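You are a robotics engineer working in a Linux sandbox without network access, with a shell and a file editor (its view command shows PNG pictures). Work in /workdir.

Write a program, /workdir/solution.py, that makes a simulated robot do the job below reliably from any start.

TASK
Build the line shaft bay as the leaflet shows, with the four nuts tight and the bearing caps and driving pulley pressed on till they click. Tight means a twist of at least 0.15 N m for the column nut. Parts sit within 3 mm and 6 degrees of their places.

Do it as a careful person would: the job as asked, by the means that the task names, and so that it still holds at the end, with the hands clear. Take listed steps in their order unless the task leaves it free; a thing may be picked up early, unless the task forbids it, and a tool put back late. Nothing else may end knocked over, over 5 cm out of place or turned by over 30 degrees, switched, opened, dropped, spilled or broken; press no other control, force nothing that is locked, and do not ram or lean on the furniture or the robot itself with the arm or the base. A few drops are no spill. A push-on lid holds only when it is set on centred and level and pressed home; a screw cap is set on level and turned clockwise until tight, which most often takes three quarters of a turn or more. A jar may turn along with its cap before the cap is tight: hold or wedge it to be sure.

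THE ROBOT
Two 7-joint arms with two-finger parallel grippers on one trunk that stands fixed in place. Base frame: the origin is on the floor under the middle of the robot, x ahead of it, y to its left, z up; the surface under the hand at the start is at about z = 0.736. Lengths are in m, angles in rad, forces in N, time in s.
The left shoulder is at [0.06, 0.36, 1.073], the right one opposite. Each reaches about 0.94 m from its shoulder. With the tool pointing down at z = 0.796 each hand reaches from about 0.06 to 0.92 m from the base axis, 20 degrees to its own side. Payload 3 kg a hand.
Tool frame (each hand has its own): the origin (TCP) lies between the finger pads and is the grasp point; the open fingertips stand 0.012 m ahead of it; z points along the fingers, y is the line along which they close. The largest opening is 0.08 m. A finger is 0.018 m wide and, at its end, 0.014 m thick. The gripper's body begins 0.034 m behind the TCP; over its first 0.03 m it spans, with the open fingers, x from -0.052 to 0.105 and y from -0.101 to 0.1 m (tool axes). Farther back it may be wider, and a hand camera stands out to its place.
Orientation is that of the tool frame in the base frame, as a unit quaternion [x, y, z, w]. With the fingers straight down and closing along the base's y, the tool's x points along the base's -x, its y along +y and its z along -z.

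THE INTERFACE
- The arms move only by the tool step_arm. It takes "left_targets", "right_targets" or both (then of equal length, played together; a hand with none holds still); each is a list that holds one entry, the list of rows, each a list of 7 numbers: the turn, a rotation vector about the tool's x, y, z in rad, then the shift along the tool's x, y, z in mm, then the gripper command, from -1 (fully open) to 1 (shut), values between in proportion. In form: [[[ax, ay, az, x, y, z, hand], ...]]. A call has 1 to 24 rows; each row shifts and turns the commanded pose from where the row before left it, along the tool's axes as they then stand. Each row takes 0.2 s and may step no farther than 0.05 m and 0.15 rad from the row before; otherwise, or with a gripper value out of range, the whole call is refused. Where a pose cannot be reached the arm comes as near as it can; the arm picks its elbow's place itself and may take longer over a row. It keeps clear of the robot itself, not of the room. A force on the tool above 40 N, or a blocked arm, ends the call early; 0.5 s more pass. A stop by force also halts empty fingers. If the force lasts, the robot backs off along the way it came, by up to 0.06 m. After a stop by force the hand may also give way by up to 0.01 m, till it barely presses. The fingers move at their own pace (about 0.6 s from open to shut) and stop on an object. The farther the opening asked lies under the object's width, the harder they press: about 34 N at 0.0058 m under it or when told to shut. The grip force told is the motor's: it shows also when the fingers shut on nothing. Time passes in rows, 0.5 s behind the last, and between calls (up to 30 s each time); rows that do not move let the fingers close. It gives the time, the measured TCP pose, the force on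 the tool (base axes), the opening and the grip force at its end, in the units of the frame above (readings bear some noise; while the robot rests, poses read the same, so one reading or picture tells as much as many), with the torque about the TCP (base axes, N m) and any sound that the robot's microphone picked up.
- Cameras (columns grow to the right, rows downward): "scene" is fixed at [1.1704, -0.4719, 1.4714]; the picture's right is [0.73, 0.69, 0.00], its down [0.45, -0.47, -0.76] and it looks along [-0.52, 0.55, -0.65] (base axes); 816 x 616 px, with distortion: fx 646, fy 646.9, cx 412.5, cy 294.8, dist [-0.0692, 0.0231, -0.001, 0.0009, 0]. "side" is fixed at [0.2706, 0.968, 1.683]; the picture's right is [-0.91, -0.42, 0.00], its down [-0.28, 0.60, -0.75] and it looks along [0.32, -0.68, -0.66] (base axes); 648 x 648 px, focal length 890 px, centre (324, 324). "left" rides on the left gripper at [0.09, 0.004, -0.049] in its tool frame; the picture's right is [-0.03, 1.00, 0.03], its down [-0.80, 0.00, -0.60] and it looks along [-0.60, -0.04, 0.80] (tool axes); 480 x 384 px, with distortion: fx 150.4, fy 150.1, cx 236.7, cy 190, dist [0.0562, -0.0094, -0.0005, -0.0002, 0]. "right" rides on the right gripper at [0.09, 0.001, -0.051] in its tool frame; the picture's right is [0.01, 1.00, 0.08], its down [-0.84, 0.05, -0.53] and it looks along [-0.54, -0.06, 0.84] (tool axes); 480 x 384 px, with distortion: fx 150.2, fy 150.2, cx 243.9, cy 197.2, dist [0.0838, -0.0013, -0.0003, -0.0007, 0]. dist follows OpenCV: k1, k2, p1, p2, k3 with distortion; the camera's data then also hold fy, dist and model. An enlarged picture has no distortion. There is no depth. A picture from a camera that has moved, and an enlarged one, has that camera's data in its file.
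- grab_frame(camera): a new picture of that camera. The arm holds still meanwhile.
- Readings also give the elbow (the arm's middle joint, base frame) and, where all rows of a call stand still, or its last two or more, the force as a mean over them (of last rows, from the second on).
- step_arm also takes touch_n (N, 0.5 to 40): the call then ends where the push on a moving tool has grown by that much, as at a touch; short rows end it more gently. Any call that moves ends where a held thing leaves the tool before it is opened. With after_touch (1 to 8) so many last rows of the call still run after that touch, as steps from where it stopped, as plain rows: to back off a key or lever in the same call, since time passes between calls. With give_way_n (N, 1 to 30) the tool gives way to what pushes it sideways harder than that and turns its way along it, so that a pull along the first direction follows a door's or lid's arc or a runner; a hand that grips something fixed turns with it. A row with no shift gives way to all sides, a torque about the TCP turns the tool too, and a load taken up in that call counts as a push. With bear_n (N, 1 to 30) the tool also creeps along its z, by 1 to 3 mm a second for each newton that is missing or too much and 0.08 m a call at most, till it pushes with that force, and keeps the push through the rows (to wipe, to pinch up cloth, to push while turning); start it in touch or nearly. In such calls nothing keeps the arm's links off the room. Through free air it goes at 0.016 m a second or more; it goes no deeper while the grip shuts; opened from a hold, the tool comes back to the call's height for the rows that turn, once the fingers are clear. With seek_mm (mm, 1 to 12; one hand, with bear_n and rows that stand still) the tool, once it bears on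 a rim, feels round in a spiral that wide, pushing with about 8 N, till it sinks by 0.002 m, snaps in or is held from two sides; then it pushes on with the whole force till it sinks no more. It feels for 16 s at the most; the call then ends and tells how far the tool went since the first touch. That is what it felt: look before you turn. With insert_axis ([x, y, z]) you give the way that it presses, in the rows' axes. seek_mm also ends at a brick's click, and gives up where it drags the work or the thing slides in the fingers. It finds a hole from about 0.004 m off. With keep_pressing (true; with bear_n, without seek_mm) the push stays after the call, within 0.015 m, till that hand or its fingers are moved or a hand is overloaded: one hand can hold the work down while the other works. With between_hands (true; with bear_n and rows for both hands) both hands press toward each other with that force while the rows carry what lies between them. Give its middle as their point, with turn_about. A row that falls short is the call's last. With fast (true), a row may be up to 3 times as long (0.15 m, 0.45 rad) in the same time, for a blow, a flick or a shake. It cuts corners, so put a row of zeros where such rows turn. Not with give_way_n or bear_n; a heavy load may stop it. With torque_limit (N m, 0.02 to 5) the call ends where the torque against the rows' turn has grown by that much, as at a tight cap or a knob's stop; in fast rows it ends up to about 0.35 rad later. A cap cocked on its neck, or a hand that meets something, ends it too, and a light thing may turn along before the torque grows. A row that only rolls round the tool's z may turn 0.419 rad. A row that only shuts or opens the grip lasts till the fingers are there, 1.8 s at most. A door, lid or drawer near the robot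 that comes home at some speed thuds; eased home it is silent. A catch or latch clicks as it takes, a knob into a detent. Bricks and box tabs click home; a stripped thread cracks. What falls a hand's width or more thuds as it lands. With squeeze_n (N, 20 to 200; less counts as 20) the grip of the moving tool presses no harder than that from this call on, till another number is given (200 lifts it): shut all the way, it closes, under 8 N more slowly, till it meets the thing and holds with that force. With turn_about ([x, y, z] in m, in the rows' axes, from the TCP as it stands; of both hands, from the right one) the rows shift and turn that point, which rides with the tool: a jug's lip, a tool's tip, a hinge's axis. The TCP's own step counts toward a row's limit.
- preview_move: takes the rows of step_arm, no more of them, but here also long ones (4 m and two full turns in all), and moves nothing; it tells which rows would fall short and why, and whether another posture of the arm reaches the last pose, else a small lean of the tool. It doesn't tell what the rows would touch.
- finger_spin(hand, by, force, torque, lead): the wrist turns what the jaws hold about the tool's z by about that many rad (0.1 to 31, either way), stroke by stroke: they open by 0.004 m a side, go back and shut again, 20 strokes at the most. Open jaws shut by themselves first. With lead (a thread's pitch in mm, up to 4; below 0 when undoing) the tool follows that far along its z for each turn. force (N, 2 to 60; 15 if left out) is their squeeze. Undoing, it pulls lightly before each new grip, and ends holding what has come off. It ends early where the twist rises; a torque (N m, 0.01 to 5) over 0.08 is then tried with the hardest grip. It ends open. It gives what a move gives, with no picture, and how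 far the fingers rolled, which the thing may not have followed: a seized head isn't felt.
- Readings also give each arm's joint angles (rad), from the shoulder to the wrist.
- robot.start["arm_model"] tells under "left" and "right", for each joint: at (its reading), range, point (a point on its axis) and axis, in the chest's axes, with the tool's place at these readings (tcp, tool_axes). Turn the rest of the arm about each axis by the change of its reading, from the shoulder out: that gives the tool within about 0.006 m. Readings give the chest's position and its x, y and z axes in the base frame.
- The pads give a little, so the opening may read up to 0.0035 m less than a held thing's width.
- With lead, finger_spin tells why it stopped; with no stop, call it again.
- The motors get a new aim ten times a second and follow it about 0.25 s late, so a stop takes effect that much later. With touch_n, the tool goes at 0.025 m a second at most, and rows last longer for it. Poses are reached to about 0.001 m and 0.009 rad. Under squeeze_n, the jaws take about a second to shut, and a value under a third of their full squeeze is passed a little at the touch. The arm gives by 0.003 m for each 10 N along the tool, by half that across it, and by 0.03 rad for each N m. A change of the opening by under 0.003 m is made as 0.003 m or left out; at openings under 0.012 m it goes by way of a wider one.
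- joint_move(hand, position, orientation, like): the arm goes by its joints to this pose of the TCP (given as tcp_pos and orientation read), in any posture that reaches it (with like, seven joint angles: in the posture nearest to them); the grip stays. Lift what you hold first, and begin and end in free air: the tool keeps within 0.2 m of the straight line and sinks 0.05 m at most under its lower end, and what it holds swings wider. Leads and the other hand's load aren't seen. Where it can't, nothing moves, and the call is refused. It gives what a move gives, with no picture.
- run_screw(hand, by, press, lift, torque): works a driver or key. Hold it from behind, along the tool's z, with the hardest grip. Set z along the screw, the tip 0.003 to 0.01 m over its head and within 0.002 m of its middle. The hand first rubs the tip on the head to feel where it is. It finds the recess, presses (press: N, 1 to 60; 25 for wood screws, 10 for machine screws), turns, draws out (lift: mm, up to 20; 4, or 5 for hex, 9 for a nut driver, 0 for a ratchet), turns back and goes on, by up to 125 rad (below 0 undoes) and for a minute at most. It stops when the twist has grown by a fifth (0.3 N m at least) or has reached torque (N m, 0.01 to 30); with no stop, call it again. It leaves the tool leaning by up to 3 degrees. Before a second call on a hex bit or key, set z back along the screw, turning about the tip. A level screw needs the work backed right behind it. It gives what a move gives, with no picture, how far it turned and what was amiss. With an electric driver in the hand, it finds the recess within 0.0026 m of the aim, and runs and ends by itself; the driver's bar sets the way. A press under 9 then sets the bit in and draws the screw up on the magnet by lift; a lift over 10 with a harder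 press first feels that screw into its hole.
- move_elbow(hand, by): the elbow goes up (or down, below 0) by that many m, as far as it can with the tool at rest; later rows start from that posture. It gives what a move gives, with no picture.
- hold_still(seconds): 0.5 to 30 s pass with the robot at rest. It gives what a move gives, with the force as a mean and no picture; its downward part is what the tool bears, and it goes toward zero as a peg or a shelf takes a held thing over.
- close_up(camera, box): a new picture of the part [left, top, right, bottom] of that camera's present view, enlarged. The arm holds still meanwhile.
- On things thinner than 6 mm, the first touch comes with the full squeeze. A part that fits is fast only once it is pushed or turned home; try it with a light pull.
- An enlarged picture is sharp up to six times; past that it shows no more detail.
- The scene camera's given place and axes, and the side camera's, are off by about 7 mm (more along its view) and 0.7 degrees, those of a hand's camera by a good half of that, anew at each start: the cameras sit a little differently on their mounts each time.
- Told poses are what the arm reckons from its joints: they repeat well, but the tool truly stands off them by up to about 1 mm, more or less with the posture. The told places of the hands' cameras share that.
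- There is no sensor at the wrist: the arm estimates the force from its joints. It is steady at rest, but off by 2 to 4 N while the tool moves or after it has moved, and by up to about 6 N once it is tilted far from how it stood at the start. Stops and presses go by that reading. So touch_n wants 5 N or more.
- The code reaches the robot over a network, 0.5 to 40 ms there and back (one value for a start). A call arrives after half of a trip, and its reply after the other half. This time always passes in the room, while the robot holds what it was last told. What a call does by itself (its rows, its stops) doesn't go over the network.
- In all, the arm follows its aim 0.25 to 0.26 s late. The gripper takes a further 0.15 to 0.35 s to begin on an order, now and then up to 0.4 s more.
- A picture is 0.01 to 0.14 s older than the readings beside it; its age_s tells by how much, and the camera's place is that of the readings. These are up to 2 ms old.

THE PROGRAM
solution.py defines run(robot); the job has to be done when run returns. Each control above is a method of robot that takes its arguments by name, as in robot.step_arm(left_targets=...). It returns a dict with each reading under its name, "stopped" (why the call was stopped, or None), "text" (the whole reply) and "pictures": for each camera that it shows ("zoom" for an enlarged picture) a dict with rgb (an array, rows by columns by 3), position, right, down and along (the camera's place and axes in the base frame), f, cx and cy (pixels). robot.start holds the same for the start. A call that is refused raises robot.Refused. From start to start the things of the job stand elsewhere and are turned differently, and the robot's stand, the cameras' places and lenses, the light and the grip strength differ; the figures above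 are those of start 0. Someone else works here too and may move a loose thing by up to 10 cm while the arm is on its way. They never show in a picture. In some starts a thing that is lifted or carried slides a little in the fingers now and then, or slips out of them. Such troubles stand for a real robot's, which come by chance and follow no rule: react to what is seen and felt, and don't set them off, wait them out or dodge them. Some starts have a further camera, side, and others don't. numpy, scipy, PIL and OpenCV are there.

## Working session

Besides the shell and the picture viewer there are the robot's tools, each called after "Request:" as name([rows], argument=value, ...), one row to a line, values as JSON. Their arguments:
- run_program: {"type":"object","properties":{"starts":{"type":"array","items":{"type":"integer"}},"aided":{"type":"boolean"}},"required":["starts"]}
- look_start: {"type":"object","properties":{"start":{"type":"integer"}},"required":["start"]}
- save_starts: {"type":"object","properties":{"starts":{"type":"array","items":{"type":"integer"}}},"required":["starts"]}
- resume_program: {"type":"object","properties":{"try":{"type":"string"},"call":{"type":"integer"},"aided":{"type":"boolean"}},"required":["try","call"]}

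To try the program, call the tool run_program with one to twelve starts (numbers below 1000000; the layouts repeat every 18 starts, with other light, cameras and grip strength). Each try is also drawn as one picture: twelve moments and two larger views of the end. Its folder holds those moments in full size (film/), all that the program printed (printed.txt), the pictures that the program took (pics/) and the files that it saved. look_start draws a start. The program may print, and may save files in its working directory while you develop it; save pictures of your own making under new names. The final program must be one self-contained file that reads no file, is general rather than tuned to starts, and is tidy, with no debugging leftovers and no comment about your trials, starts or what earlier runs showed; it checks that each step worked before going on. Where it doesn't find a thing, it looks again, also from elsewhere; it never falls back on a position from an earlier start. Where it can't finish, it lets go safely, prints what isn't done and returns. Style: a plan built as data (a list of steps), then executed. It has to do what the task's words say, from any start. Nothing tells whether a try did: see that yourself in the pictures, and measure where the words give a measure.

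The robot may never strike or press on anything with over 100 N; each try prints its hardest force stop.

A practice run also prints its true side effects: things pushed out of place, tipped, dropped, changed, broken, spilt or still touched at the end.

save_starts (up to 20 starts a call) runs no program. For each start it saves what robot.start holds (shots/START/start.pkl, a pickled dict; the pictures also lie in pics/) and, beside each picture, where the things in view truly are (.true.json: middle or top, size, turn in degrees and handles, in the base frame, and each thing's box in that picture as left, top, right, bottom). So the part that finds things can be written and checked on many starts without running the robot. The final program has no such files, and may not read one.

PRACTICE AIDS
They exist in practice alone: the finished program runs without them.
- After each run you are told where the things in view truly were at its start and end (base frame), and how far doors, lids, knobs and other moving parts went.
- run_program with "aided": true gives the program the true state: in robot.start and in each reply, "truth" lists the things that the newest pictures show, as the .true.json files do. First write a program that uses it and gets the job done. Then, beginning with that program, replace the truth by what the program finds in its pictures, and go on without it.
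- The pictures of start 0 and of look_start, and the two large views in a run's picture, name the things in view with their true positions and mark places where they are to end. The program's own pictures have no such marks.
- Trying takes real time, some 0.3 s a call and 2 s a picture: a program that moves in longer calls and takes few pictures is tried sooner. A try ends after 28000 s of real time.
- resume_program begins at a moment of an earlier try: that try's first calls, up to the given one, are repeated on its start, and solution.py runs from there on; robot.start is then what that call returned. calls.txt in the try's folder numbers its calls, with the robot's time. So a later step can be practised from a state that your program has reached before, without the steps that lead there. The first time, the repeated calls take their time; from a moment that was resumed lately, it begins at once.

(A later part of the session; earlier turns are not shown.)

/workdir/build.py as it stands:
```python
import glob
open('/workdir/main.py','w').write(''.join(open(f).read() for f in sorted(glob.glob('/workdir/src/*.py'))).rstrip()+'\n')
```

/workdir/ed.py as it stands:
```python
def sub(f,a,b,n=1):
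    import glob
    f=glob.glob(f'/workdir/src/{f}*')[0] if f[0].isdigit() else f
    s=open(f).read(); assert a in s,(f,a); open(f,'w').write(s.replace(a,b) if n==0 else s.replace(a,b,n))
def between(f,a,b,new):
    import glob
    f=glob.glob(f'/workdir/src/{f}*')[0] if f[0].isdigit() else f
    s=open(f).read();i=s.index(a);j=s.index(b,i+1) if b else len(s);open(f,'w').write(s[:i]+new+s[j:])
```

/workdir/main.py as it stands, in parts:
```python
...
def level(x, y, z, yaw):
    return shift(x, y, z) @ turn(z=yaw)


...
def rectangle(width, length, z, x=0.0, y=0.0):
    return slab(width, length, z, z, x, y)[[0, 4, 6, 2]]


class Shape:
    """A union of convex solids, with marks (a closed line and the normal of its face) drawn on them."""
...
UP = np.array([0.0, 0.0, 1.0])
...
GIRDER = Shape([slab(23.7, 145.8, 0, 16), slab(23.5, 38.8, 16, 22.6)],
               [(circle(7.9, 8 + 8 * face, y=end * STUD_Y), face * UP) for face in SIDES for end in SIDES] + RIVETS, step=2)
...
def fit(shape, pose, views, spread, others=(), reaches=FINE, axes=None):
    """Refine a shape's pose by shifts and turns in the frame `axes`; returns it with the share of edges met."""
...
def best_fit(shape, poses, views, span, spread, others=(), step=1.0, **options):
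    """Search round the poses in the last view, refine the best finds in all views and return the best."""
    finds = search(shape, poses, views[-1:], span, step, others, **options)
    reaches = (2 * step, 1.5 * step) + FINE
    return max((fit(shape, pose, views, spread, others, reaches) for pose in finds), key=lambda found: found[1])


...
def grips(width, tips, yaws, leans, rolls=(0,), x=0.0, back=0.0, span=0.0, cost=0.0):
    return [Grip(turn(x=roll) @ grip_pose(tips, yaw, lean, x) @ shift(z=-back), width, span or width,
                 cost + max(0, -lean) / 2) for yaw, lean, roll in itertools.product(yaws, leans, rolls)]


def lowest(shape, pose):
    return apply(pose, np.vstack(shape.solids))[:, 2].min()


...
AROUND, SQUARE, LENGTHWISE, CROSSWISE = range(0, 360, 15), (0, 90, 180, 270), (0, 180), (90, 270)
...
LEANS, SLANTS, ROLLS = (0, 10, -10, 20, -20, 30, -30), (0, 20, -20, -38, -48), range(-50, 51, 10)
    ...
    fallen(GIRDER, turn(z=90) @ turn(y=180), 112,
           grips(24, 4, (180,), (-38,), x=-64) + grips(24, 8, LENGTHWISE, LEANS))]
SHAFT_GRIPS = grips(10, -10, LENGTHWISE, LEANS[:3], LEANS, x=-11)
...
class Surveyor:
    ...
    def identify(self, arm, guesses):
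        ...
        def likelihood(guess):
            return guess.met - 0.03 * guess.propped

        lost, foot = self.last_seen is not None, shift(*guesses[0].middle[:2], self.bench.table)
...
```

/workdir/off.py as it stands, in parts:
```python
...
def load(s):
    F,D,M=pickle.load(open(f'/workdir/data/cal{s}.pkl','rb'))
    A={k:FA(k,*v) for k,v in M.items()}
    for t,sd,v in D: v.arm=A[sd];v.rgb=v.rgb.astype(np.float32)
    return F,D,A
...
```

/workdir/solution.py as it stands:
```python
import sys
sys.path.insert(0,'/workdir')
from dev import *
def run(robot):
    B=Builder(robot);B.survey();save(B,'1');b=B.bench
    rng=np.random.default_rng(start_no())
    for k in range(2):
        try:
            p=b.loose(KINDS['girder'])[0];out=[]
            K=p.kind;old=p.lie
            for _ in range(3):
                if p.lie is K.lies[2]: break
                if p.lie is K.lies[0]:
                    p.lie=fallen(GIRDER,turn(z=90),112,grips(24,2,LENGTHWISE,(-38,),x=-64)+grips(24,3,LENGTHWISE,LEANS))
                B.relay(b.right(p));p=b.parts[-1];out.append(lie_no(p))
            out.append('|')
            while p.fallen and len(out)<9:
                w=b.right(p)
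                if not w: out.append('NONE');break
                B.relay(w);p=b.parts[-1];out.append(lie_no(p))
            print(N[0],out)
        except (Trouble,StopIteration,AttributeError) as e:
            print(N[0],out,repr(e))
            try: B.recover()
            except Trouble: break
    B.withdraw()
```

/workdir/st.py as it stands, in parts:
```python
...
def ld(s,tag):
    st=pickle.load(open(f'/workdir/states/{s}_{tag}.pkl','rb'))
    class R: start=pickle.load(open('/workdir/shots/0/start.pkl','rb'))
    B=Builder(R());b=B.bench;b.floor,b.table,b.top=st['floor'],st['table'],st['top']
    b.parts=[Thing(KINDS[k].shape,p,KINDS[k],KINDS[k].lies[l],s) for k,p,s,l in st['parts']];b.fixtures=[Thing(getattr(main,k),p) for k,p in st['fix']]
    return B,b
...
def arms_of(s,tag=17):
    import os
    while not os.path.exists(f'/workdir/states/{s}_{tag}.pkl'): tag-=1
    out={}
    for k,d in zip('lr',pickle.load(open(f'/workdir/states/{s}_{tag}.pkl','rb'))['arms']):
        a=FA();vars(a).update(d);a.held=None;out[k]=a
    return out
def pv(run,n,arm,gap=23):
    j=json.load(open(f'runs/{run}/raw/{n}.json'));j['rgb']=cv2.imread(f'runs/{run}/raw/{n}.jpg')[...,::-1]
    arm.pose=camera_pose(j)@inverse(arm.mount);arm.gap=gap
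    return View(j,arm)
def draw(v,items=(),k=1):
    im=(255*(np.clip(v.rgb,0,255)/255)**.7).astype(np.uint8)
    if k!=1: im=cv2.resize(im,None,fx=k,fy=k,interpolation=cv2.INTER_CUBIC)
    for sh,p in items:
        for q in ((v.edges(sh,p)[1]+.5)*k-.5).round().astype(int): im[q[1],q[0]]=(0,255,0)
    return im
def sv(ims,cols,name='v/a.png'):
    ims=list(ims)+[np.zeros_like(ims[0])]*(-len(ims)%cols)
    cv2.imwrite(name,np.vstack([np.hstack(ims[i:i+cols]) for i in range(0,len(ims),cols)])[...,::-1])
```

```bash
cd /workdir; for s in 116 117; do awk '/saved 1/{f=1} f' runs/049_start$s/log.txt | grep -E "^ *(TAKE|ID.*ADDED|!!)|thud" | sed 's/roll[-0-9]* bend[^s]*slack[0-9]*//g; s/  */ /g' | cut -c1-130 | head -14; done
```

```text
 TAKE girder -1 left w24 cost5 [546. 426. 758.] yaw14 tilt0 -> [532. 424. 758.] yaw-90 tilt0 
 ID [531. 424.] gir0:0.67 gir0:0.81 gir1:0.34 gir1:0.59 gir1:0.57 gir2:0.50 => 0.68 0.81 0.34 0.46 0.37 0.56 ADDED
 TAKE girder -1 left w24 cost85 [531. 360. 762.] yaw-90 tilt37 -> [557. 361. 869.] yaw-60 tilt74 
 ID [548. 366.] gir0:0.44 gir0:0.60 gir1:0.41 gir1:0.38 gir1:0.47 gir2:0.66 => 0.50 0.63 0.35 0.25 0.44 0.71 ADDED
 TAKE girder 2 left w24 cost86 [535. 303. 762.] yaw-102 tilt38 -> [556. 363. 871.] yaw-60 tilt74 
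 ID [557. 359.] gir0:0.65 gir0:0.77 gir1:0.35 gir1:0.39 gir1:0.45 gir2:0.57 => 0.64 0.69 0.36 0.40 0.40 0.51 ADDED
 TAKE girder -1 left w24 cost85 [573. 546. 760.] yaw23 tilt38 -> [581. 533. 869.] yaw-60 tilt74 
 ID [577. 537.] gir0:0.51 gir0:0.63 gir1:0.33 gir1:0.50 gir1:0.49 gir2:0.69 => 0.47 0.61 0.29 0.35 0.33 0.71 ADDED
 TAKE girder 2 left w24 cost7 [576. 537. 763.] yaw-73 tilt0 -> [540. 568. 763.] yaw-30 tilt0 
 ID [540. 568.] gir0:0.50 gir0:0.77 gir1:0.40 gir1:0.60 gir1:0.65 gir2:0.50 => 0.50 0.71 0.36 0.39 0.38 0.70 ADDED
 TAKE girder 2 left w24 cost6 [538. 569. 763.] yaw-30 tilt0 -> [516. 584. 763.] yaw90 tilt0 
 ID [516. 584.] gir0:0.74 gir0:0.82 gir1:0.57 gir1:0.62 gir1:0.61 gir2:0.88 => ADDED
 TAKE girder 2 left w24 cost86 [516. 520. 762.] yaw-89 tilt38 -> [493. 572. 871.] yaw-30 tilt74 
 ID [493. 572.] gir0:0.60 gir0:0.64 gir1:0.32 gir1:0.44 gir1:0.38 gir2:0.61 => 0.63 0.47 0.29 0.26 0.22 0.44 ADDED
 TAKE girder -1 left w24 cost8 [740. 280. 748.] yaw-12 tilt0 -> [664. 280. 748.] yaw60 tilt0 
 ID [664. 279.] gir0:0.91 gir0:0.85 gir1:0.41 gir1:0.45 gir1:0.57 gir2:0.84 => ADDED
 TAKE girder -1 left w24 cost7 [664. 279. 748.] yaw-120 tilt0 -> [664. 280. 748.] yaw60 tilt0 
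 ID [663. 280.] gir0:0.82 gir0:0.78 gir1:0.43 gir1:0.41 gir1:0.54 gir2:0.81 => ADDED
 TAKE girder -1 left w24 cost7 [663. 280. 748.] yaw-120 tilt0 -> [664. 280. 748.] yaw60 tilt0 
 ID [662. 280.] gir0:0.80 gir0:0.80 gir1:0.38 gir1:0.48 gir1:0.47 gir2:0.71 => ADDED
 TAKE girder -1 left w24 cost7 [769. 383. 748.] yaw10 tilt0 -> [740. 452. 748.] yaw-60 tilt0 
 ID [738. 453.] gir0:0.83 gir0:0.85 gir1:0.41 gir1:0.46 gir1:0.45 gir2:0.74 => ADDED
 TAKE girder -1 left w24 cost11 [738. 453. 748.] yaw-60 tilt0 -> [612. 456. 748.] yaw60 tilt0 
 ID [611. 455.] gir0:0.76 gir0:0.77 gir1:0.34 gir1:0.38 gir1:0.38 gir2:0.67 => ADDED
 TAKE girder -1 left w24 cost86 [643. 511. 750.] yaw60 tilt38 -> [645. 469. 859.] yaw-60 tilt74 
 ID [642. 474.] gir0:0.54 gir0:0.62 gir1:0.34 gir1:0.43 gir1:0.41 gir2:0.70 => 0.47 0.69 0.30 0.47 0.44 0.64 ADDED
```

```bash
cd /workdir && cat > t43.py <<'E'
# pocket visibility in the close views of girders
from st import *
POCKET=Shape([],[(rectangle(23.5,38.8,22.6)[a:a+2],UP) for a in (0,2)]+[(rectangle(float(sys.argv[1]),float(sys.argv[2]),22.6),UP)],step=1)
import os
if not os.path.exists('v/gs.pkl'):
  R=[]
  for run in sorted(glob.glob('runs/04[12679]_*')):
    run=run[5:];s=int(run.split('start')[1]);t=None
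    for l in open(f'runs/{run}/log.txt'):
        if l.startswith('  TAKE'):
            m=re.match(r'  TAKE girder (\S+) (\w)\w+ w24 cost\d+ \[(.*?)\] yaw(\S+) tilt(\d+)',l);ns=[]
            t=m if m and int(m[5])<25 else None
        elif t and 'sight<reach' in l:
            n=int(l.split()[1][1:])
            if n not in ns: ns.append(n)
            if len(ns)==2:
                A=arms_of(s);B,b=ld(s,1);vs=[pv(run,k,A[t[2]],46) for k in ns];p=[float(x) for x in t[3].split()]
                pose,met=max((best_fit(GIRDER,[level(p[0],p[1],b.table+z,float(t[4])+90+d) for d in (-2,-1,0,1,2)],vs,8,(2,2,1,0,0,3)) for z in (0,6.6)),key=lambda f:f[1])
                R.append((run,s,t[2],ns,pose,met,pose[2,3]-b.table));t=None
  pickle.dump(R,open('v/gs.pkl','wb'))
o=[];ims=[]
for run,s,side,ns,pose,met,z in pickle.load(open('v/gs.pkl','rb')):
    if met<.4: continue
    A=arms_of(s);vs=[pv(run,k,A[side],46) for k in ns]
    o.append((z>3,round(100*fit(POCKET,pose,vs,(.3,.3,.3,0,0,0))[1]),round(met*100)))
    if len(o)%25==1: ims.append(draw(vs[0],[(POCKET,pose)],2)[200:560,280:680])
for u in (0,1): print(u,sorted(x[1] for x in o if x[0]==u)[:40],sorted(x[2] for x in o if x[0]==u)[:30])
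sv(ims[:4],4)
E
python3 t43.py 17 33
```

```text
Traceback (most recent call last):
  File "/workdir/t43.py", line 17, in <module>
    A=arms_of(s);B,b=ld(s,1);vs=[pv(run,k,A[t[2]],46) for k in ns];p=[float(x) for x in t[3].split()]
                                 ~~^^^^^^^^^^^^^^^^^^
  File "/workdir/st.py", line 21, in pv
    j=json.load(open(f'runs/{run}/raw/{n}.json'));j['rgb']=cv2.imread(f'runs/{run}/raw/{n}.jpg')[...,::-1]
                ~~~~^^^^^^^^^^^^^^^^^^^^^^^^^^^^
FileNotFoundError: [Errno 2] No such file or directory: 'runs/041_start61/raw/432.json'
```

View /workdir/v/a.png

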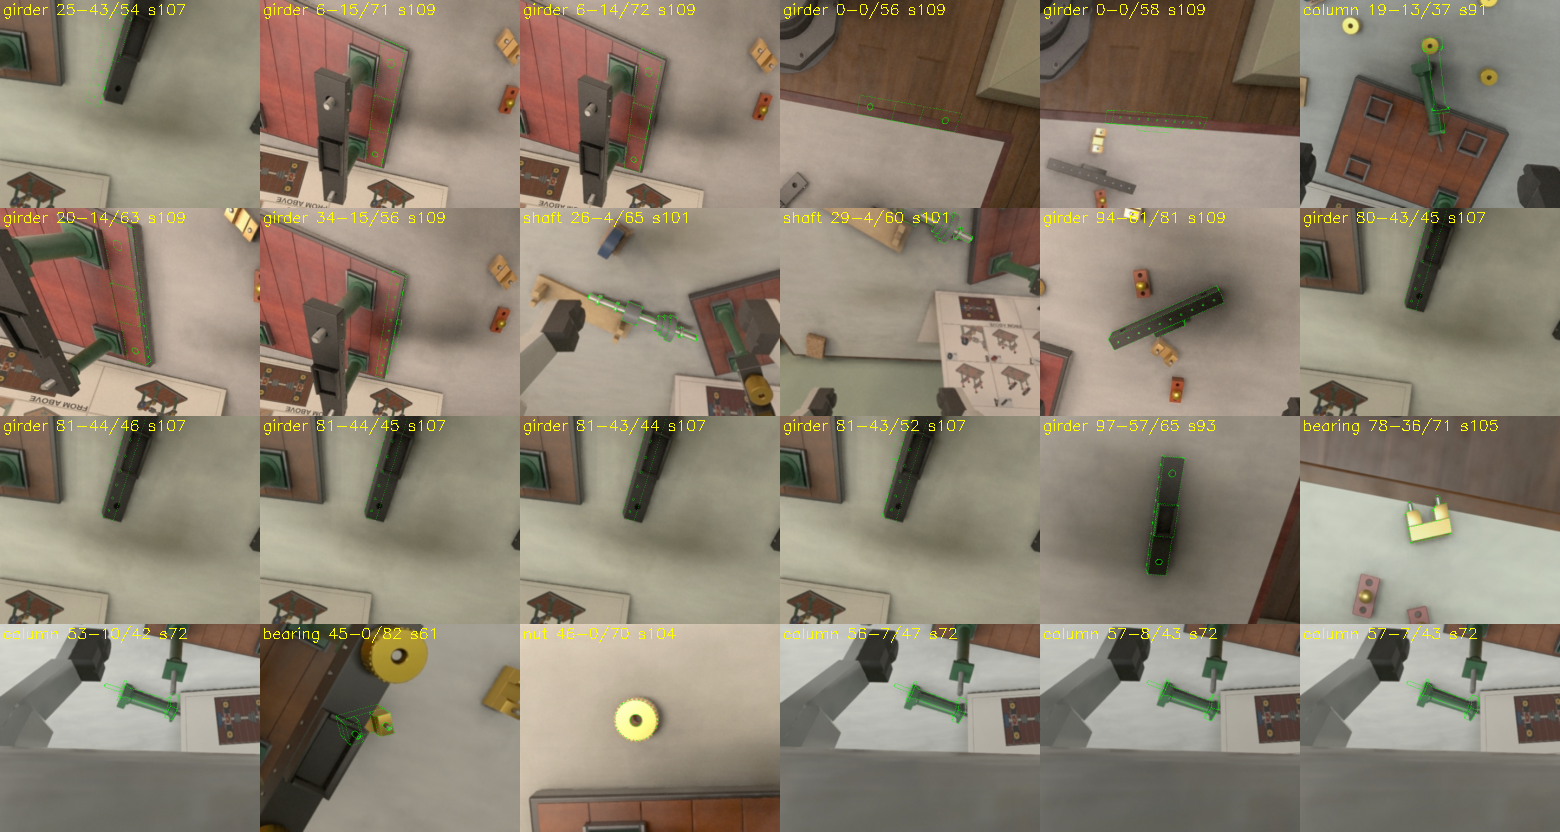

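```bash
cd /workdir && sed -i "s/elif t and 'sight<reach' in l:/elif t and l.startswith('   fit') and 'sight<reach' in l:/" t43.py && sed -i 's/^POCKET=.*/POCKET=Shape([],[(np.array([(-8,s*y,22.6),(8,s*y,22.6)]),UP) for s in SIDES for y in (float(sys.argv[1]),19.4)],step=1)/' t43.py && python3 t43.py 16.5
```

```text
0 [16, 17, 17, 19, 19, 19, 20, 21, 21, 22, 22, 22, 22, 23, 23, 23, 23, 24, 24, 24, 24, 25, 25, 25, 25, 25, 26, 26, 26, 27, 27, 27, 27, 27, 27, 28, 28, 29, 29, 29] [44, 59, 60, 60, 61, 61, 62, 62, 62, 62, 63, 63, 64, 64, 65, 65, 65, 65, 66, 66, 66, 66, 66, 66, 66, 67, 67, 67, 67, 67]
1 [2, 6, 6] [51, 53, 58]
```

```bash
cd /workdir && cat > e_.py <<'E'
from ed import *
sub('60','''            return guess.met - 0.03 * guess.propped
''','''            hovers = 4 < lowest(guess.shape, guess.pose) - self.bench.table < 10
            return guess.met - 0.03 * guess.propped - 0.07 * hovers
''')
sub('50','grips(24, 8, LENGTHWISE, LEANS))]','grips(24, 8, LENGTHWISE, LEANS), turns=LENGTHWISE)]')
E
python3 e_.py && python3 build.py && cp sol_dev.py solution.py && cat solution.py
```

```text
import sys
sys.path.insert(0,'/workdir')
from dev import *
def run(robot): run_plan(robot)
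```

Request:
run_program(starts=[119,120,121,122,123,124,125,126,127,128,129,130])

```text
start 119: the program ran to its end; ended at 1674 s after 1087 calls; force stops 0; side effects: none; picture: runs/050_start119/film.png
truly, at the start (base frame, m): bay floor middle [0.745, -0.092, 0.758], turned -73.0 degrees; bay column middle [0.824, 0.066, 0.81], turned -79.0 degrees; bay column middle [0.833, 0.13, 0.81], turned -97.0 degrees; bay column middle [0.869, -0.349, 0.81], turned -96.0 degrees; bay column middle [0.836, -0.42, 0.81], turned -57.0 degrees; bay girder middle [0.823, 0.187, 0.754], turned -93.0 degrees; shaft bearing middle [0.677, 0.052, 0.757], turned -66.0 degrees; bay girder middle [0.817, 0.3, 0.754], turned -109.0 degrees; shaft bearing middle [0.693, 0.136, 0.757], turned -105.0 degrees; line shaft middle [0.715, -0.445, 0.775], turned 154.0 degrees; column nut middle [0.549, -0.089, 0.751], turned -73.0 degrees; column nut middle [0.574, 0.026, 0.751], turned -64.0 degrees; column nut middle [0.564, -0.201, 0.751], turned -85.0 degrees; column nut middle [0.539, -0.254, 0.751], turned -83.0 degrees; bearing cap middle [0.756, 0.133, 0.755], turned -123.0 degrees; bearing cap middle [0.636, 0.15, 0.755], turned -55.0 degrees
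truly, at the end (base frame, m): bay floor middle [0.745, -0.092, 0.758], turned -73.0 degrees; bay column middle [0.776, -0.004, 0.83], turned -164.0 degrees; bay column middle [0.671, -0.036, 0.83], turned -164.0 degrees; bay column middle [0.714, -0.18, 0.83], turned -74.0 degrees; bay column middle [0.819, -0.148, 0.83], turned -73.0 degrees; bay girder middle [0.767, -0.164, 0.879], turned 108.0 degrees; shaft bearing middle [0.724, -0.021, 0.898], turned -72.0 degrees; bay girder middle [0.724, -0.021, 0.879], turned -73.0 degrees; shaft bearing middle [0.768, -0.164, 0.898], turned -73.0 degrees; line shaft middle [0.749, -0.105, 0.9], turned -163.0 degrees; column nut middle [0.671, -0.036, 0.892], turned -83.0 degrees; column nut middle [0.776, -0.004, 0.892], turned -78.0 degrees; column nut middle [0.819, -0.148, 0.892], turned -100.0 degrees; column nut middle [0.714, -0.18, 0.892], turned -127.0 degrees; bearing cap middle [0.768, -0.164, 0.918], turned 106.0 degrees; bearing cap middle [0.724, -0.021, 0.918], turned -73.0 degrees
331 right girder: the girder is not where it was
358 right girder: the girder is not where it was
calls 1087 real 1945

start 120: the program ran to its end; ended at 1693 s after 1122 calls; force stops 0; side effects: none; picture: runs/050_start120/film.png
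truly, at the start (base frame, m): bay floor middle [0.802, 0.139, 0.764], turned -94.0 degrees; bay column middle [0.793, 0.332, 0.816], turned -47.0 degrees; bay column middle [0.788, 0.447, 0.816], turned -79.0 degrees; bay column middle [0.869, -0.055, 0.816], turned -80.0 degrees; bay column middle [0.935, -0.113, 0.816], turned -102.0 degrees; bay girder middle [0.7, 0.475, 0.761], turned -62.0 degrees; shaft bearing middle [0.627, 0.359, 0.764], turned -71.0 degrees; bay girder middle [0.58, 0.614, 0.761], turned -86.0 degrees; shaft bearing middle [0.575, 0.282, 0.764], turned 101.0 degrees; line shaft middle [0.811, -0.175, 0.782], turned -173.0 degrees; column nut middle [0.657, 0.158, 0.757], turned -63.0 degrees; column nut middle [0.6, 0.247, 0.757], turned -97.0 degrees; column nut middle [0.567, 0.114, 0.757], turned -110.0 degrees; column nut middle [0.754, -0.031, 0.757], turned -35.0 degrees; bearing cap middle [0.644, 0.198, 0.761], turned -78.0 degrees; bearing cap middle [0.733, 0.399, 0.761], turned 98.0 degrees
truly, at the end (base frame, m): bay floor middle [0.802, 0.139, 0.764], turned -94.0 degrees; bay column middle [0.862, 0.211, 0.836], turned -5.0 degrees; bay column middle [0.852, 0.061, 0.836], turned -95.0 degrees; bay column middle [0.753, 0.218, 0.836], turned -6.0 degrees; bay column middle [0.742, 0.068, 0.836], turned -96.0 degrees; bay girder middle [0.808, 0.213, 0.886], turned -94.0 degrees; shaft bearing middle [0.809, 0.213, 0.905], turned -94.0 degrees; bay girder middle [0.797, 0.064, 0.886], turned -94.0 degrees; shaft bearing middle [0.797, 0.064, 0.905], turned 86.0 degrees; line shaft middle [0.801, 0.125, 0.907], turned -4.0 degrees; column nut middle [0.862, 0.211, 0.898], turned -70.0 degrees; column nut middle [0.753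, 0.218, 0.898], turned -124.0 degrees; column nut middle [0.742, 0.068, 0.898], turned -136.0 degrees; column nut middle [0.852, 0.061, 0.898], turned 46.0 degrees; bearing cap middle [0.797, 0.064, 0.925], turned -94.0 degrees; bearing cap middle [0.809, 0.213, 0.925], turned 87.0 degrees
calls 1122 real 1980

start 121: the program ran to its end; ended at 1369 s after 1005 calls; force stops 0; side effects: none; picture: runs/050_start121/film.png
truly, at the start (base frame, m): bay floor middle [0.75, -0.132, 0.754], turned -79.0 degrees; bay column middle [0.784, 0.083, 0.805], turned -104.0 degrees; bay column middle [0.917, 0.078, 0.805], turned -88.0 degrees; bay column middle [0.895, -0.272, 0.805], turned -71.0 degrees; bay column middle [0.851, -0.385, 0.805], turned -95.0 degrees; bay girder middle [0.709, 0.2, 0.75], turned -101.0 degrees; shaft bearing middle [0.691, 0.09, 0.753], turned -80.0 degrees; bay girder middle [0.664, 0.286, 0.75], turned -84.0 degrees; shaft bearing middle [0.859, 0.199, 0.753], turned -73.0 degrees; line shaft middle [0.672, -0.419, 0.771], turned -170.0 degrees; column nut middle [0.547, -0.09, 0.747], turned -132.0 degrees; column nut middle [0.634, 0.04, 0.747], turned -121.0 degrees; column nut middle [0.588, -0.127, 0.747], turned -116.0 degrees; column nut middle [0.614, -0.217, 0.747], turned -128.0 degrees; bearing cap middle [0.562, -0.014, 0.75], turned -99.0 degrees; bearing cap middle [0.571, 0.103, 0.75], turned -91.0 degrees
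truly, at the end (base frame, m): bay floor middle [0.75, -0.132, 0.754], turned -79.0 degrees; bay column middle [0.682, -0.068, 0.825], turned -171.0 degrees; bay column middle [0.71, -0.216, 0.825], turned -80.0 degrees; bay column middle [0.817, -0.195, 0.825], turned -80.0 degrees; bay column middle [0.79, -0.048, 0.825], turned -81.0 degrees; bay girder middle [0.736, -0.058, 0.875], turned -79.0 degrees; shaft bearing middle [0.737, -0.058, 0.894], turned -79.0 degrees; bay girder middle [0.764, -0.206, 0.875], turned -79.0 degrees; shaft bearing middle [0.765, -0.207, 0.894], turned -79.0 degrees; line shaft middle [0.753, -0.144, 0.896], turned -169.0 degrees; column nut middle [0.71, -0.216, 0.887], turned -167.0 degrees; column nut middle [0.79, -0.048, 0.887], turned -173.0 degrees; column nut middle [0.682, -0.068, 0.887], turned -138.0 degrees; column nut middle [0.817, -0.195, 0.887], turned -149.0 degrees; bearing cap middle [0.765, -0.207, 0.914], turned -79.0 degrees; bearing cap middle [0.737, -0.058, 0.914], turned -79.0 degrees
calls 1005 real 1593

start 122: the program ran to its end; ended at 1573 s after 1070 calls; force stops 0; side effects: none; picture: runs/050_start122/film.png
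truly, at the start (base frame, m): bay floor middle [0.759, -0.131, 0.756], turned -94.0 degrees; bay column middle [0.888, 0.051, 0.808], turned -119.0 degrees; bay column middle [0.932, 0.147, 0.808], turned -147.0 degrees; bay column middle [0.842, -0.383, 0.808], turned -73.0 degrees; bay column middle [0.866, -0.465, 0.808], turned -59.0 degrees; bay girder middle [0.731, 0.226, 0.752], turned -99.0 degrees; shaft bearing middle [0.632, 0.055, 0.755], turned 89.0 degrees; bay girder middle [0.815, 0.31, 0.752], turned -75.0 degrees; shaft bearing middle [0.62, 0.108, 0.755], turned -100.0 degrees; line shaft middle [0.692, -0.404, 0.774], turned 146.0 degrees; column nut middle [0.596, -0.03, 0.749], turned -113.0 degrees; column nut middle [0.597, -0.098, 0.749], turned -96.0 degrees; column nut middle [0.602, -0.175, 0.749], turned -61.0 degrees; column nut middle [0.56, -0.181, 0.749], turned -88.0 degrees; bearing cap middle [0.832, 0.137, 0.753], turned 112.0 degrees; bearing cap middle [0.787, 0.102, 0.753], turned -81.0 degrees
truly, at the end (base frame, m): bay floor middle [0.759, -0.131, 0.756], turned -94.0 degrees; bay column middle [0.71, -0.053, 0.828], turned 175.0 degrees; bay column middle [0.699, -0.202, 0.828], turned 175.0 degrees; bay column middle [0.819, -0.06, 0.828], turned -94.0 degrees; bay column middle [0.808, -0.21, 0.828], turned -95.0 degrees; bay girder middle [0.765, -0.057, 0.877], turned -94.0 degrees; shaft bearing middle [0.766, -0.057, 0.896], turned 86.0 degrees; bay girder middle [0.754, -0.206, 0.877], turned 87.0 degrees; shaft bearing middle [0.754, -0.206, 0.896], turned -94.0 degrees; line shaft middle [0.758, -0.145, 0.899], turned 175.0 degrees; column nut middle [0.71, -0.053, 0.89], turned -121.0 degrees; column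 nut middle [0.819, -0.06, 0.89], turned -131.0 degrees; column nut middle [0.808, -0.21, 0.89], turned -84.0 degrees; column nut middle [0.699, -0.202, 0.89], turned -111.0 degrees; bearing cap middle [0.754, -0.206, 0.916], turned -93.0 degrees; bearing cap middle [0.766, -0.057, 0.916], turned -94.0 degrees
calls 1070 real 1786

start 123: the program ran to its end; ended at 1437 s after 1070 calls; force stops 1, the hardest at 40 N; side effects: none; picture: runs/050_start123/film.png
truly, at the start (base frame, m): bay floor middle [0.717, -0.124, 0.758], turned -109.0 degrees; bay column middle [0.812, 0.088, 0.81], turned -62.0 degrees; bay column middle [0.907, 0.127, 0.81], turned -136.0 degrees; bay column middle [0.819, -0.327, 0.81], turned -88.0 degrees; bay column middle [0.84, -0.404, 0.81], turned -113.0 degrees; bay girder middle [0.776, 0.18, 0.754], turned -82.0 degrees; shaft bearing middle [0.824, 0.008, 0.757], turned -109.0 degrees; bay girder middle [0.67, 0.295, 0.754], turned -145.0 degrees; shaft bearing middle [0.764, 0.058, 0.757], turned -81.0 degrees; line shaft middle [0.669, -0.456, 0.776], turned 151.0 degrees; column nut middle [0.557, -0.091, 0.751], turned -82.0 degrees; column nut middle [0.686, 0.075, 0.751], turned -117.0 degrees; column nut middle [0.582, -0.057, 0.751], turned -73.0 degrees; column nut middle [0.612, -0.282, 0.751], turned -118.0 degrees; bearing cap middle [0.612, -0.001, 0.755], turned -103.0 degrees; bearing cap middle [0.637, 0.044, 0.755], turned -76.0 degrees
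truly, at the end (base frame, m): bay floor middle [0.717, -0.124, 0.758], turned -109.0 degrees; bay column middle [0.745, -0.213, 0.83], turned -109.0 degrees; bay column middle [0.641, -0.178, 0.83], turned 160.0 degrees; bay column middle [0.793, -0.071, 0.83], turned -20.0 degrees; bay column middle [0.689, -0.036, 0.83], turned -20.0 degrees; bay girder middle [0.741, -0.053, 0.879], turned -108.0 degrees; shaft bearing middle [0.741, -0.053, 0.898], turned -108.0 degrees; bay girder middle [0.693, -0.196, 0.879], turned 73.0 degrees; shaft bearing middle [0.693, -0.196, 0.898], turned 72.0 degrees; line shaft middle [0.713, -0.136, 0.901], turned 161.0 degrees; column nut middle [0.641, -0.178, 0.892], turned -131.0 degrees; column nut middle [0.793, -0.071, 0.892], turned -152.0 degrees; column nut middle [0.689, -0.035, 0.892], turned -94.0 degrees; column nut middle [0.745, -0.213, 0.892], turned 178.0 degrees; bearing cap middle [0.693, -0.196, 0.918], turned -108.0 degrees; bearing cap middle [0.741, -0.053, 0.918], turned -108.0 degrees
312 left girder: the left arm was stopped: stopped in row 3 (left hand): the force on the tool passed its limit at 40 N (the readings are from after the stop); the commanded pose is now the measured one
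calls 1070 real 1640

start 124: the program ran to its end; ended at 1390 s after 1005 calls; force stops 0; side effects: none; picture: runs/050_start124/film.png
truly, at the start (base frame, m): bay floor middle [0.719, -0.096, 0.764], turned -93.0 degrees; bay column middle [0.861, 0.118, 0.816], turned -135.0 degrees; bay column middle [0.857, 0.185, 0.816], turned -134.0 degrees; bay column middle [0.759, -0.298, 0.816], turned -106.0 degrees; bay column middle [0.892, -0.348, 0.816], turned -110.0 degrees; bay girder middle [0.767, 0.234, 0.76], turned -86.0 degrees; shaft bearing middle [0.695, 0.097, 0.763], turned -72.0 degrees; bay girder middle [0.768, 0.341, 0.76], turned -116.0 degrees; shaft bearing middle [0.573, 0.078, 0.763], turned 75.0 degrees; line shaft middle [0.699, -0.441, 0.781], turned 141.0 degrees; column nut middle [0.562, -0.069, 0.757], turned -131.0 degrees; column nut middle [0.564, 0.019, 0.757], turned -59.0 degrees; column nut middle [0.646, -0.253, 0.757], turned -109.0 degrees; column nut middle [0.586, -0.253, 0.757], turned -110.0 degrees; bearing cap middle [0.632, 0.088, 0.761], turned -82.0 degrees; bearing cap middle [0.679, 0.185, 0.761], turned 113.0 degrees
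truly, at the end (base frame, m): bay floor middle [0.719, -0.096, 0.764], turned -93.0 degrees; bay column middle [0.661, -0.169, 0.836], turned 176.0 degrees; bay column middle [0.668, -0.019, 0.836], turned 176.0 degrees; bay column middle [0.778, -0.024, 0.836], turned -4.0 degrees; bay column middle [0.771, -0.174, 0.836], turned -94.0 degrees; bay girder middle [0.723, -0.022, 0.885], turned -92.0 degrees; shaft bearing middle [0.724, -0.022, 0.904], turned -92.0 degrees; bay girder middle [0.716, -0.172, 0.885], turned 87.0 degrees; shaft bearing middle [0.716, -0.173, 0.904], turned 87.0 degrees; line shaft middle [0.719, -0.109, 0.906], turned 177.0 degrees; column nut middle [0.778, -0.024, 0.898], turned -150.0 degrees; column nut middle [0.668, -0.019, 0.898], turned -62.0 degrees; column nut middle [0.771, -0.174, 0.898], turned 172.0 degrees; column nut middle [0.661, -0.169, 0.898], turned -130.0 degrees; bearing cap middle [0.724, -0.022, 0.924], turned -92.0 degrees; bearing cap middle [0.716, -0.173, 0.924], turned -93.0 degrees
calls 1005 real 1595

start 125: the program ran to its end; ended at 1392 s after 1019 calls; force stops 0; side effects: none; picture: runs/050_start125/film.png
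truly, at the start (base frame, m): bay floor middle [0.717, -0.168, 0.752], turned -90.0 degrees; bay column middle [0.808, 0.046, 0.804], turned -91.0 degrees; bay column middle [0.899, -0.025, 0.804], turned -82.0 degrees; bay column middle [0.826, -0.387, 0.804], turned -102.0 degrees; bay column middle [0.887, -0.434, 0.804], turned -69.0 degrees; bay girder middle [0.736, 0.17, 0.748], turned -88.0 degrees; shaft bearing middle [0.747, 0.105, 0.752], turned -126.0 degrees; bay girder middle [0.763, 0.224, 0.748], turned -95.0 degrees; shaft bearing middle [0.565, 0.068, 0.752], turned -71.0 degrees; line shaft middle [0.697, -0.425, 0.77], turned -178.0 degrees; column nut middle [0.584, -0.15, 0.745], turned -63.0 degrees; column nut middle [0.555, -0.027, 0.745], turned -67.0 degrees; column nut middle [0.559, -0.213, 0.745], turned -122.0 degrees; column nut middle [0.527, -0.246, 0.745], turned -74.0 degrees; bearing cap middle [0.696, 0.043, 0.749], turned -72.0 degrees; bearing cap middle [0.625, 0.074, 0.749], turned -123.0 degrees
truly, at the end (base frame, m): bay floor middle [0.717, -0.168, 0.752], turned -90.0 degrees; bay column middle [0.662, -0.093, 0.824], turned 178.0 degrees; bay column middle [0.662, -0.243, 0.824], turned -1.0 degrees; bay column middle [0.772, -0.093, 0.824], turned -91.0 degrees; bay column middle [0.771, -0.243, 0.824], turned -90.0 degrees; bay girder middle [0.718, -0.093, 0.873], turned -89.0 degrees; shaft bearing middle [0.717, -0.243, 0.893], turned -89.0 degrees; bay girder middle [0.717, -0.243, 0.873], turned -89.0 degrees; shaft bearing middle [0.718, -0.093, 0.893], turned -89.0 degrees; line shaft middle [0.718, -0.182, 0.895], turned 180.0 degrees; column nut middle [0.772, -0.093, 0.886], turned -111.0 degrees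; column nut middle [0.662, -0.093, 0.886], turned -86.0 degrees; column nut middle [0.771, -0.243, 0.886], turned -140.0 degrees; column nut middle [0.662, -0.243, 0.886], turned -90.0 degrees; bearing cap middle [0.717, -0.243, 0.913], turned -89.0 degrees; bearing cap middle [0.718, -0.093, 0.913], turned -90.0 degrees
calls 1019 real 1641

start 126: the program ran to its end; ended at 1496 s after 961 calls; force stops 0; side effects: none; picture: runs/050_start126/film.png
truly, at the start (base frame, m): bay floor middle [0.762, 0.062, 0.751], turned -100.0 degrees; bay column middle [0.836, 0.271, 0.803], turned -100.0 degrees; bay column middle [0.782, 0.262, 0.803], turned -70.0 degrees; bay column middle [0.881, -0.091, 0.803], turned -92.0 degrees; bay column middle [0.948, -0.145, 0.803], turned -110.0 degrees; bay girder middle [0.559, 0.366, 0.747], turned -62.0 degrees; shaft bearing middle [0.718, 0.281, 0.75], turned -74.0 degrees; bay girder middle [0.73, 0.429, 0.747], turned -83.0 degrees; shaft bearing middle [0.789, 0.357, 0.75], turned -91.0 degrees; line shaft middle [0.778, -0.219, 0.769], turned 177.0 degrees; column nut middle [0.624, 0.053, 0.744], turned -99.0 degrees; column nut middle [0.56, 0.06, 0.744], turned -108.0 degrees; column nut middle [0.619, -0.016, 0.744], turned -107.0 degrees; column nut middle [0.692, -0.099, 0.744], turned -88.0 degrees; bearing cap middle [0.623, 0.279, 0.748], turned -67.0 degrees; bearing cap middle [0.564, 0.32, 0.748], turned -56.0 degrees
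truly, at the end (base frame, m): bay floor middle [0.762, 0.062, 0.751], turned -100.0 degrees; bay column middle [0.803, -0.022, 0.823], turned -101.0 degrees; bay column middle [0.83, 0.126, 0.823], turned -11.0 degrees; bay column middle [0.722, 0.145, 0.823], turned -12.0 degrees; bay column middle [0.695, -0.003, 0.823], turned -11.0 degrees; bay girder middle [0.749, -0.013, 0.872], turned 81.0 degrees; shaft bearing middle [0.777, 0.136, 0.891], turned -99.0 degrees; bay girder middle [0.776, 0.135, 0.872], turned -99.0 degrees; shaft bearing middle [0.75, -0.013, 0.891], turned -99.0 degrees; line shaft middle [0.761, 0.05, 0.894], turned -10.0 degrees; column nut middle [0.83, 0.126, 0.885], turned -110.0 degrees; column nut middle [0.722, 0.145, 0.885], turned -120.0 degrees; column nut middle [0.803, -0.022, 0.885], turned -132.0 degrees; column nut middle [0.695, -0.003, 0.885], turned -173.0 degrees; bearing cap middle [0.777, 0.136, 0.911], turned -99.0 degrees; bearing cap middle [0.75, -0.013, 0.911], turned -99.0 degrees
calls 961 real 1693

start 127: the program ran to its end; ended at 748 s after 612 calls; force stops 4, the hardest at 63 N; side effects: none; picture: runs/050_start127/film.png
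truly, at the start (base frame, m): bay floor middle [0.807, -0.135, 0.753], turned -106.0 degrees; bay column middle [0.818, 0.034, 0.805], turned -53.0 degrees; bay column middle [0.893, 0.085, 0.805], turned -89.0 degrees; bay column middle [0.788, -0.302, 0.805], turned -71.0 degrees; bay column middle [0.892, -0.383, 0.805], turned -109.0 degrees; bay girder middle [0.77, 0.234, 0.749], turned -99.0 degrees; shaft bearing middle [0.571, 0.089, 0.753], turned 80.0 degrees; bay girder middle [0.778, 0.319, 0.749], turned -111.0 degrees; shaft bearing middle [0.719, 0.115, 0.753], turned 52.0 degrees; line shaft middle [0.711, -0.425, 0.771], turned 172.0 degrees; column nut middle [0.633, -0.122, 0.746], turned -104.0 degrees; column nut middle [0.673, -0.032, 0.746], turned -66.0 degrees; column nut middle [0.561, -0.047, 0.746], turned -101.0 degrees; column nut middle [0.612, -0.238, 0.746], turned -118.0 degrees; bearing cap middle [0.661, 0.099, 0.75], turned -80.0 degrees; bearing cap middle [0.806, 0.148, 0.75], turned -94.0 degrees
truly, at the end (base frame, m): bay floor middle [0.807, -0.135, 0.753], turned -106.0 degrees; bay column middle [0.818, -0.091, 0.776], turned 128.0 degrees; bay column middle [0.734, -0.191, 0.825], turned -106.0 degrees; bay column middle [0.839, -0.222, 0.825], turned -16.0 degrees; bay column middle [0.731, -0.013, 0.764], turned -125.0 degrees; bay girder middle [0.833, -0.012, 0.77], turned -79.0 degrees; shaft bearing middle [0.571, 0.089, 0.753], turned 80.0 degrees; bay girder middle [0.786, -0.207, 0.874], turned 74.0 degrees; shaft bearing middle [0.719, 0.115, 0.753], turned 52.0 degrees; line shaft middle [0.711, -0.425, 0.771], turned 172.0 degrees; column nut middle [0.633, -0.122, 0.746], turned -104.0 degrees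; column nut middle [0.674, -0.029, 0.746], turned -60.0 degrees; column nut middle [0.561, -0.047, 0.746], turned -101.0 degrees; column nut middle [0.612, -0.238, 0.746], turned -118.0 degrees; bearing cap middle [0.661, 0.099, 0.75], turned -80.0 degrees; bearing cap middle [0.806, 0.148, 0.75], turned -94.0 degrees
404 far left nut: the nut slipped out of the fingers
452 far left nut: the seat of the nut is not to be seen
457 far left nut: the right arm was stopped: stopped in row 3 (right hand): the force on the tool passed its limit at 63 N (the readings are from after the stop); the commanded pose is now the measured one
464 far left nut: the right arm was stopped: stopped in row 3 (right hand): the force on the tool passed its limit at 44 N (the readings are from after the stop); the commanded pose is now the measured one
471 far left nut: the right arm was stopped: stopped in row 3 (right hand): the force on the tool passed its limit at 50 N (the readings are from after the stop); the commanded pose is now the measured one
478 far left nut: the right arm was stopped: stopped in row 3 (right hand): the force on the tool passed its limit at 44 N (the readings are from after the stop); the commanded pose is now the measured one
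485 far left nut: the right arm fell short of its aim
525 far left nut: the seat of the nut is not to be seen
563 far left nut: the seat of the nut is not to be seen
601 far left nut: the seat of the nut is not to be seen
601 FAILED 8
calls 612 real 790

start 128: the program ran to its end; ended at 791 s after 420 calls; force stops 0; side effects: none; picture: runs/050_start128/film.png
truly, at the start (base frame, m): bay floor middle [0.79, 0.14, 0.751], turned -73.0 degrees; bay column middle [0.73, 0.358, 0.803], turned -37.0 degrees; bay column middle [0.842, 0.407, 0.803], turned -58.0 degrees; bay column middle [0.882, 0.002, 0.803], turned -105.0 degrees; bay column middle [0.93, -0.096, 0.803], turned -65.0 degrees; bay girder middle [0.602, 0.428, 0.747], turned -97.0 degrees; shaft bearing middle [0.663, 0.36, 0.751], turned -80.0 degrees; bay girder middle [0.586, 0.562, 0.747], turned -77.0 degrees; shaft bearing middle [0.513, 0.34, 0.751], turned 85.0 degrees; line shaft middle [0.826, -0.127, 0.769], turned -175.0 degrees; column nut middle [0.624, 0.146, 0.744], turned -66.0 degrees; column nut middle [0.622, 0.235, 0.744], turned -77.0 degrees; column nut middle [0.614, 0.01, 0.744], turned -94.0 degrees; column nut middle [0.682, 0.033, 0.744], turned -36.0 degrees; bearing cap middle [0.588, 0.345, 0.748], turned -65.0 degrees; bearing cap middle [0.713, 0.457, 0.748], turned 138.0 degrees
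truly, at the end (base frame, m): bay floor middle [0.79, 0.14, 0.751], turned -73.0 degrees; bay column middle [0.82, 0.229, 0.823], turned -73.0 degrees; bay column middle [0.865, 0.085, 0.823], turned 17.0 degrees; bay column middle [0.716, 0.196, 0.823], turned -73.0 degrees; bay column middle [0.841, -0.017, 0.757], turned -165.0 degrees; bay girder middle [0.602, 0.428, 0.747], turned -97.0 degrees; shaft bearing middle [0.663, 0.36, 0.751], turned -80.0 degrees; bay girder middle [0.586, 0.562, 0.747], turned -77.0 degrees; shaft bearing middle [0.513, 0.34, 0.751], turned 85.0 degrees; line shaft middle [0.824, -0.127, 0.769], turned 5.0 degrees; column nut middle [0.624, 0.146, 0.744], turned -66.0 degrees; column nut middle [0.622, 0.235, 0.744], turned -77.0 degrees; column nut middle [0.614, 0.01, 0.744], turned -94.0 degrees; column nut middle [0.682, 0.033, 0.744], turned -36.0 degrees; bearing cap middle [0.588, 0.345, 0.748], turned -65.0 degrees; bearing cap middle [0.713, 0.457, 0.748], turned 138.0 degrees
242 near right column: the column slipped out of the fingers
253 near right column: no hand can bring a column to its place
261 near right column: no hand can bring a column to its place
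274 near right column: no hand can bring a column to its place
300 near right column: no hand can bring a column to its place
309 near right column: no hand can bring a column to its place
339 near right column: no hand can bring a column to its place
365 near right column: no hand can bring a column to its place
406 near right column: no hand can bring a column to its place
418 near right column: no hand can bring a column to its place
418 FAILED 5
calls 420 real 942

start 129: the program ran to its end; ended at 1960 s after 1334 calls; force stops 0; side effects: none; picture: runs/050_start129/film.png
truly, at the start (base frame, m): bay floor middle [0.779, -0.114, 0.763], turned -100.0 degrees; bay column middle [0.85, 0.065, 0.815], turned -90.0 degrees; bay column middle [0.869, 0.136, 0.815], turned -67.0 degrees; bay column middle [0.879, -0.299, 0.815], turned -139.0 degrees; bay column middle [0.826, -0.415, 0.815], turned -102.0 degrees; bay girder middle [0.693, 0.229, 0.76], turned -94.0 degrees; shaft bearing middle [0.737, 0.087, 0.763], turned -67.0 degrees; bay girder middle [0.761, 0.368, 0.76], turned -91.0 degrees; shaft bearing middle [0.643, 0.079, 0.763], turned -63.0 degrees; line shaft middle [0.728, -0.445, 0.781], turned -162.0 degrees; column nut middle [0.589, -0.085, 0.756], turned -92.0 degrees; column nut middle [0.635, 0.028, 0.756], turned -124.0 degrees; column nut middle [0.619, -0.147, 0.756], turned -97.0 degrees; column nut middle [0.602, -0.267, 0.756], turned -87.0 degrees; bearing cap middle [0.799, 0.134, 0.76], turned -74.0 degrees; bearing cap middle [0.631, 0.135, 0.76], turned -95.0 degrees
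truly, at the end (base frame, m): bay floor middle [0.779, -0.114, 0.763], turned -100.0 degrees; bay column middle [0.738, -0.031, 0.835], turned -101.0 degrees; bay column middle [0.712, -0.179, 0.835], turned -101.0 degrees; bay column middle [0.82, -0.197, 0.835], turned -10.0 degrees; bay column middle [0.846, -0.049, 0.835], turned 80.0 degrees; bay girder middle [0.792, -0.04, 0.885], turned 81.0 degrees; shaft bearing middle [0.766, -0.189, 0.904], turned 80.0 degrees; bay girder middle [0.766, -0.189, 0.885], turned 81.0 degrees; shaft bearing middle [0.792, -0.04, 0.904], turned -99.0 degrees; line shaft middle [0.777, -0.127, 0.906], turned 170.0 degrees; column nut middle [0.738, -0.031, 0.897], turned -100.0 degrees; column nut middle [0.846, -0.049, 0.897], turned -150.0 degrees; column nut middle [0.82, -0.197, 0.897], turned -108.0 degrees; column nut middle [0.712, -0.179, 0.897], turned -100.0 degrees; bearing cap middle [0.766, -0.189, 0.924], turned 79.0 degrees; bearing cap middle [0.792, -0.04, 0.924], turned -99.0 degrees
133 far left column: the column slipped out of the fingers
223 far left column: the column slipped out of the fingers
344 far right column: the column slipped out of the fingers
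1092 right cap: the cap slipped out of the fingers
1113 right cap: the cap slipped out of the fingers
calls 1334 real 2192

start 130: the program ran to its end; ended at 1467 s after 900 calls; force stops 19, the hardest at 138 N; side effects: lb bearing is still touched; lb girder is still touched; picture: runs/050_start130/film.png
truly, at the start (base frame, m): bay floor middle [0.784, 0.012, 0.761], turned -76.0 degrees; bay column middle [0.858, 0.271, 0.813], turned -77.0 degrees; bay column middle [0.88, 0.359, 0.813], turned -48.0 degrees; bay column middle [0.853, -0.135, 0.813], turned -65.0 degrees; bay column middle [0.958, -0.219, 0.813], turned -68.0 degrees; bay girder middle [0.663, 0.397, 0.758], turned -47.0 degrees; shaft bearing middle [0.779, 0.269, 0.761], turned -87.0 degrees; bay girder middle [0.617, 0.471, 0.758], turned -62.0 degrees; shaft bearing middle [0.773, 0.216, 0.761], turned -94.0 degrees; line shaft middle [0.76, -0.291, 0.779], turned -162.0 degrees; column nut middle [0.639, 0.055, 0.754], turned -74.0 degrees; column nut middle [0.576, 0.111, 0.754], turned -61.0 degrees; column nut middle [0.625, -0.019, 0.754], turned -67.0 degrees; column nut middle [0.66, -0.063, 0.754], turned -41.0 degrees; bearing cap middle [0.585, 0.237, 0.758], turned -57.0 degrees; bearing cap middle [0.69, 0.188, 0.758], turned -67.0 degrees
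truly, at the end (base frame, m): bay floor middle [0.784, 0.012, 0.761], turned -76.0 degrees; bay column middle [0.819, 0.098, 0.833], turned -76.0 degrees; bay column middle [0.713, 0.071, 0.833], turned -77.0 degrees; bay column middle [0.58, 0.053, 0.813], turned -2.0 degrees; bay column middle [0.578, -0.058, 0.813], turned -3.0 degrees; bay girder middle [0.766, 0.084, 0.883], turned -75.0 degrees; shaft bearing middle [0.58, -0.001, 0.882], turned 0.0 degrees; bay girder middle [0.58, -0.002, 0.863], turned 180.0 degrees; shaft bearing middle [0.767, 0.084, 0.902], turned -75.0 degrees; line shaft middle [0.76, -0.291, 0.779], turned -162.0 degrees; column nut middle [0.819, 0.098, 0.895], turned -106.0 degrees; column nut middle [0.713, 0.071, 0.895], turned -94.0 degrees; column nut middle [0.578, -0.058, 0.875], turned -10.0 degrees; column nut middle [0.58, 0.053, 0.875], turned 2.0 degrees; bearing cap middle [0.585, 0.237, 0.758], turned -57.0 degrees; bearing cap middle [0.69, 0.188, 0.758], turned -67.0 degrees
fter the stop); the commanded pose is now the measured one
873 right bearing: the right arm was stopped: stopped in row 3 (right hand): the force on the tool passed its limit at 138 N (the readings are from after the stop); the commanded pose is now the measured one
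876 right bearing: the right arm was stopped: stopped in row 3 (right hand): the force on the tool passed its limit at 107 N (the readings are from after the stop); the commanded pose is now the measured one
876 FAILED 13
878 clear: the right arm was stopped: stopped in row 4 (right hand): the force on the tool passed its limit at 84 N (the readings are from after the stop); the commanded pose is now the measured one
881 clear: the right arm was stopped: stopped in row 3 (right hand): the force on the tool passed its limit at 80 N (the readings are from after the stop); the commanded pose is now the measured one
883 clear: the right arm was stopped: stopped in row 4 (right hand): the force on the tool passed its limit at 77 N (the readings are from after the stop); the commanded pose is now the measured one
886 clear: the right arm was stopped: stopped in row 3 (right hand): the force on the tool passed its limit at 134 N (the readings are from after the stop); the commanded pose is now the measured one
888 clear: the right arm was stopped: stopped in row 3 (right hand): the force on the tool passed its limit at 69 N (the readings are from after the stop); the commanded pose is now the measured one
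890 clear: the right arm was stopped: stopped in row 3 (right hand): the force on the tool passed its limit at 61 N (the readings are from after the stop); the commanded pose is now the measured one
892 clear: the right arm was stopped: stopped in row 4 (right hand): the force on the tool passed its limit at 73 N (the readings are from after the stop); the commanded pose is now the measured one
895 clear: the right arm was stopped: stopped in row 3 (right hand): the force on the tool passed its limit at 99 N (the readings are from after the stop); the commanded pose is now the measured one
898 clear: the right arm was stopped: stopped in row 3 (right hand): the force on the tool passed its limit at 49 N (the readings are from after the stop); the commanded pose is now the measured one
900 clear: the right arm was stopped: stopped in row 4 (right hand): the force on the tool passed its limit at 55 N (the readings are from after the stop); the commanded pose is now the measured one
calls 900 real 1719
```

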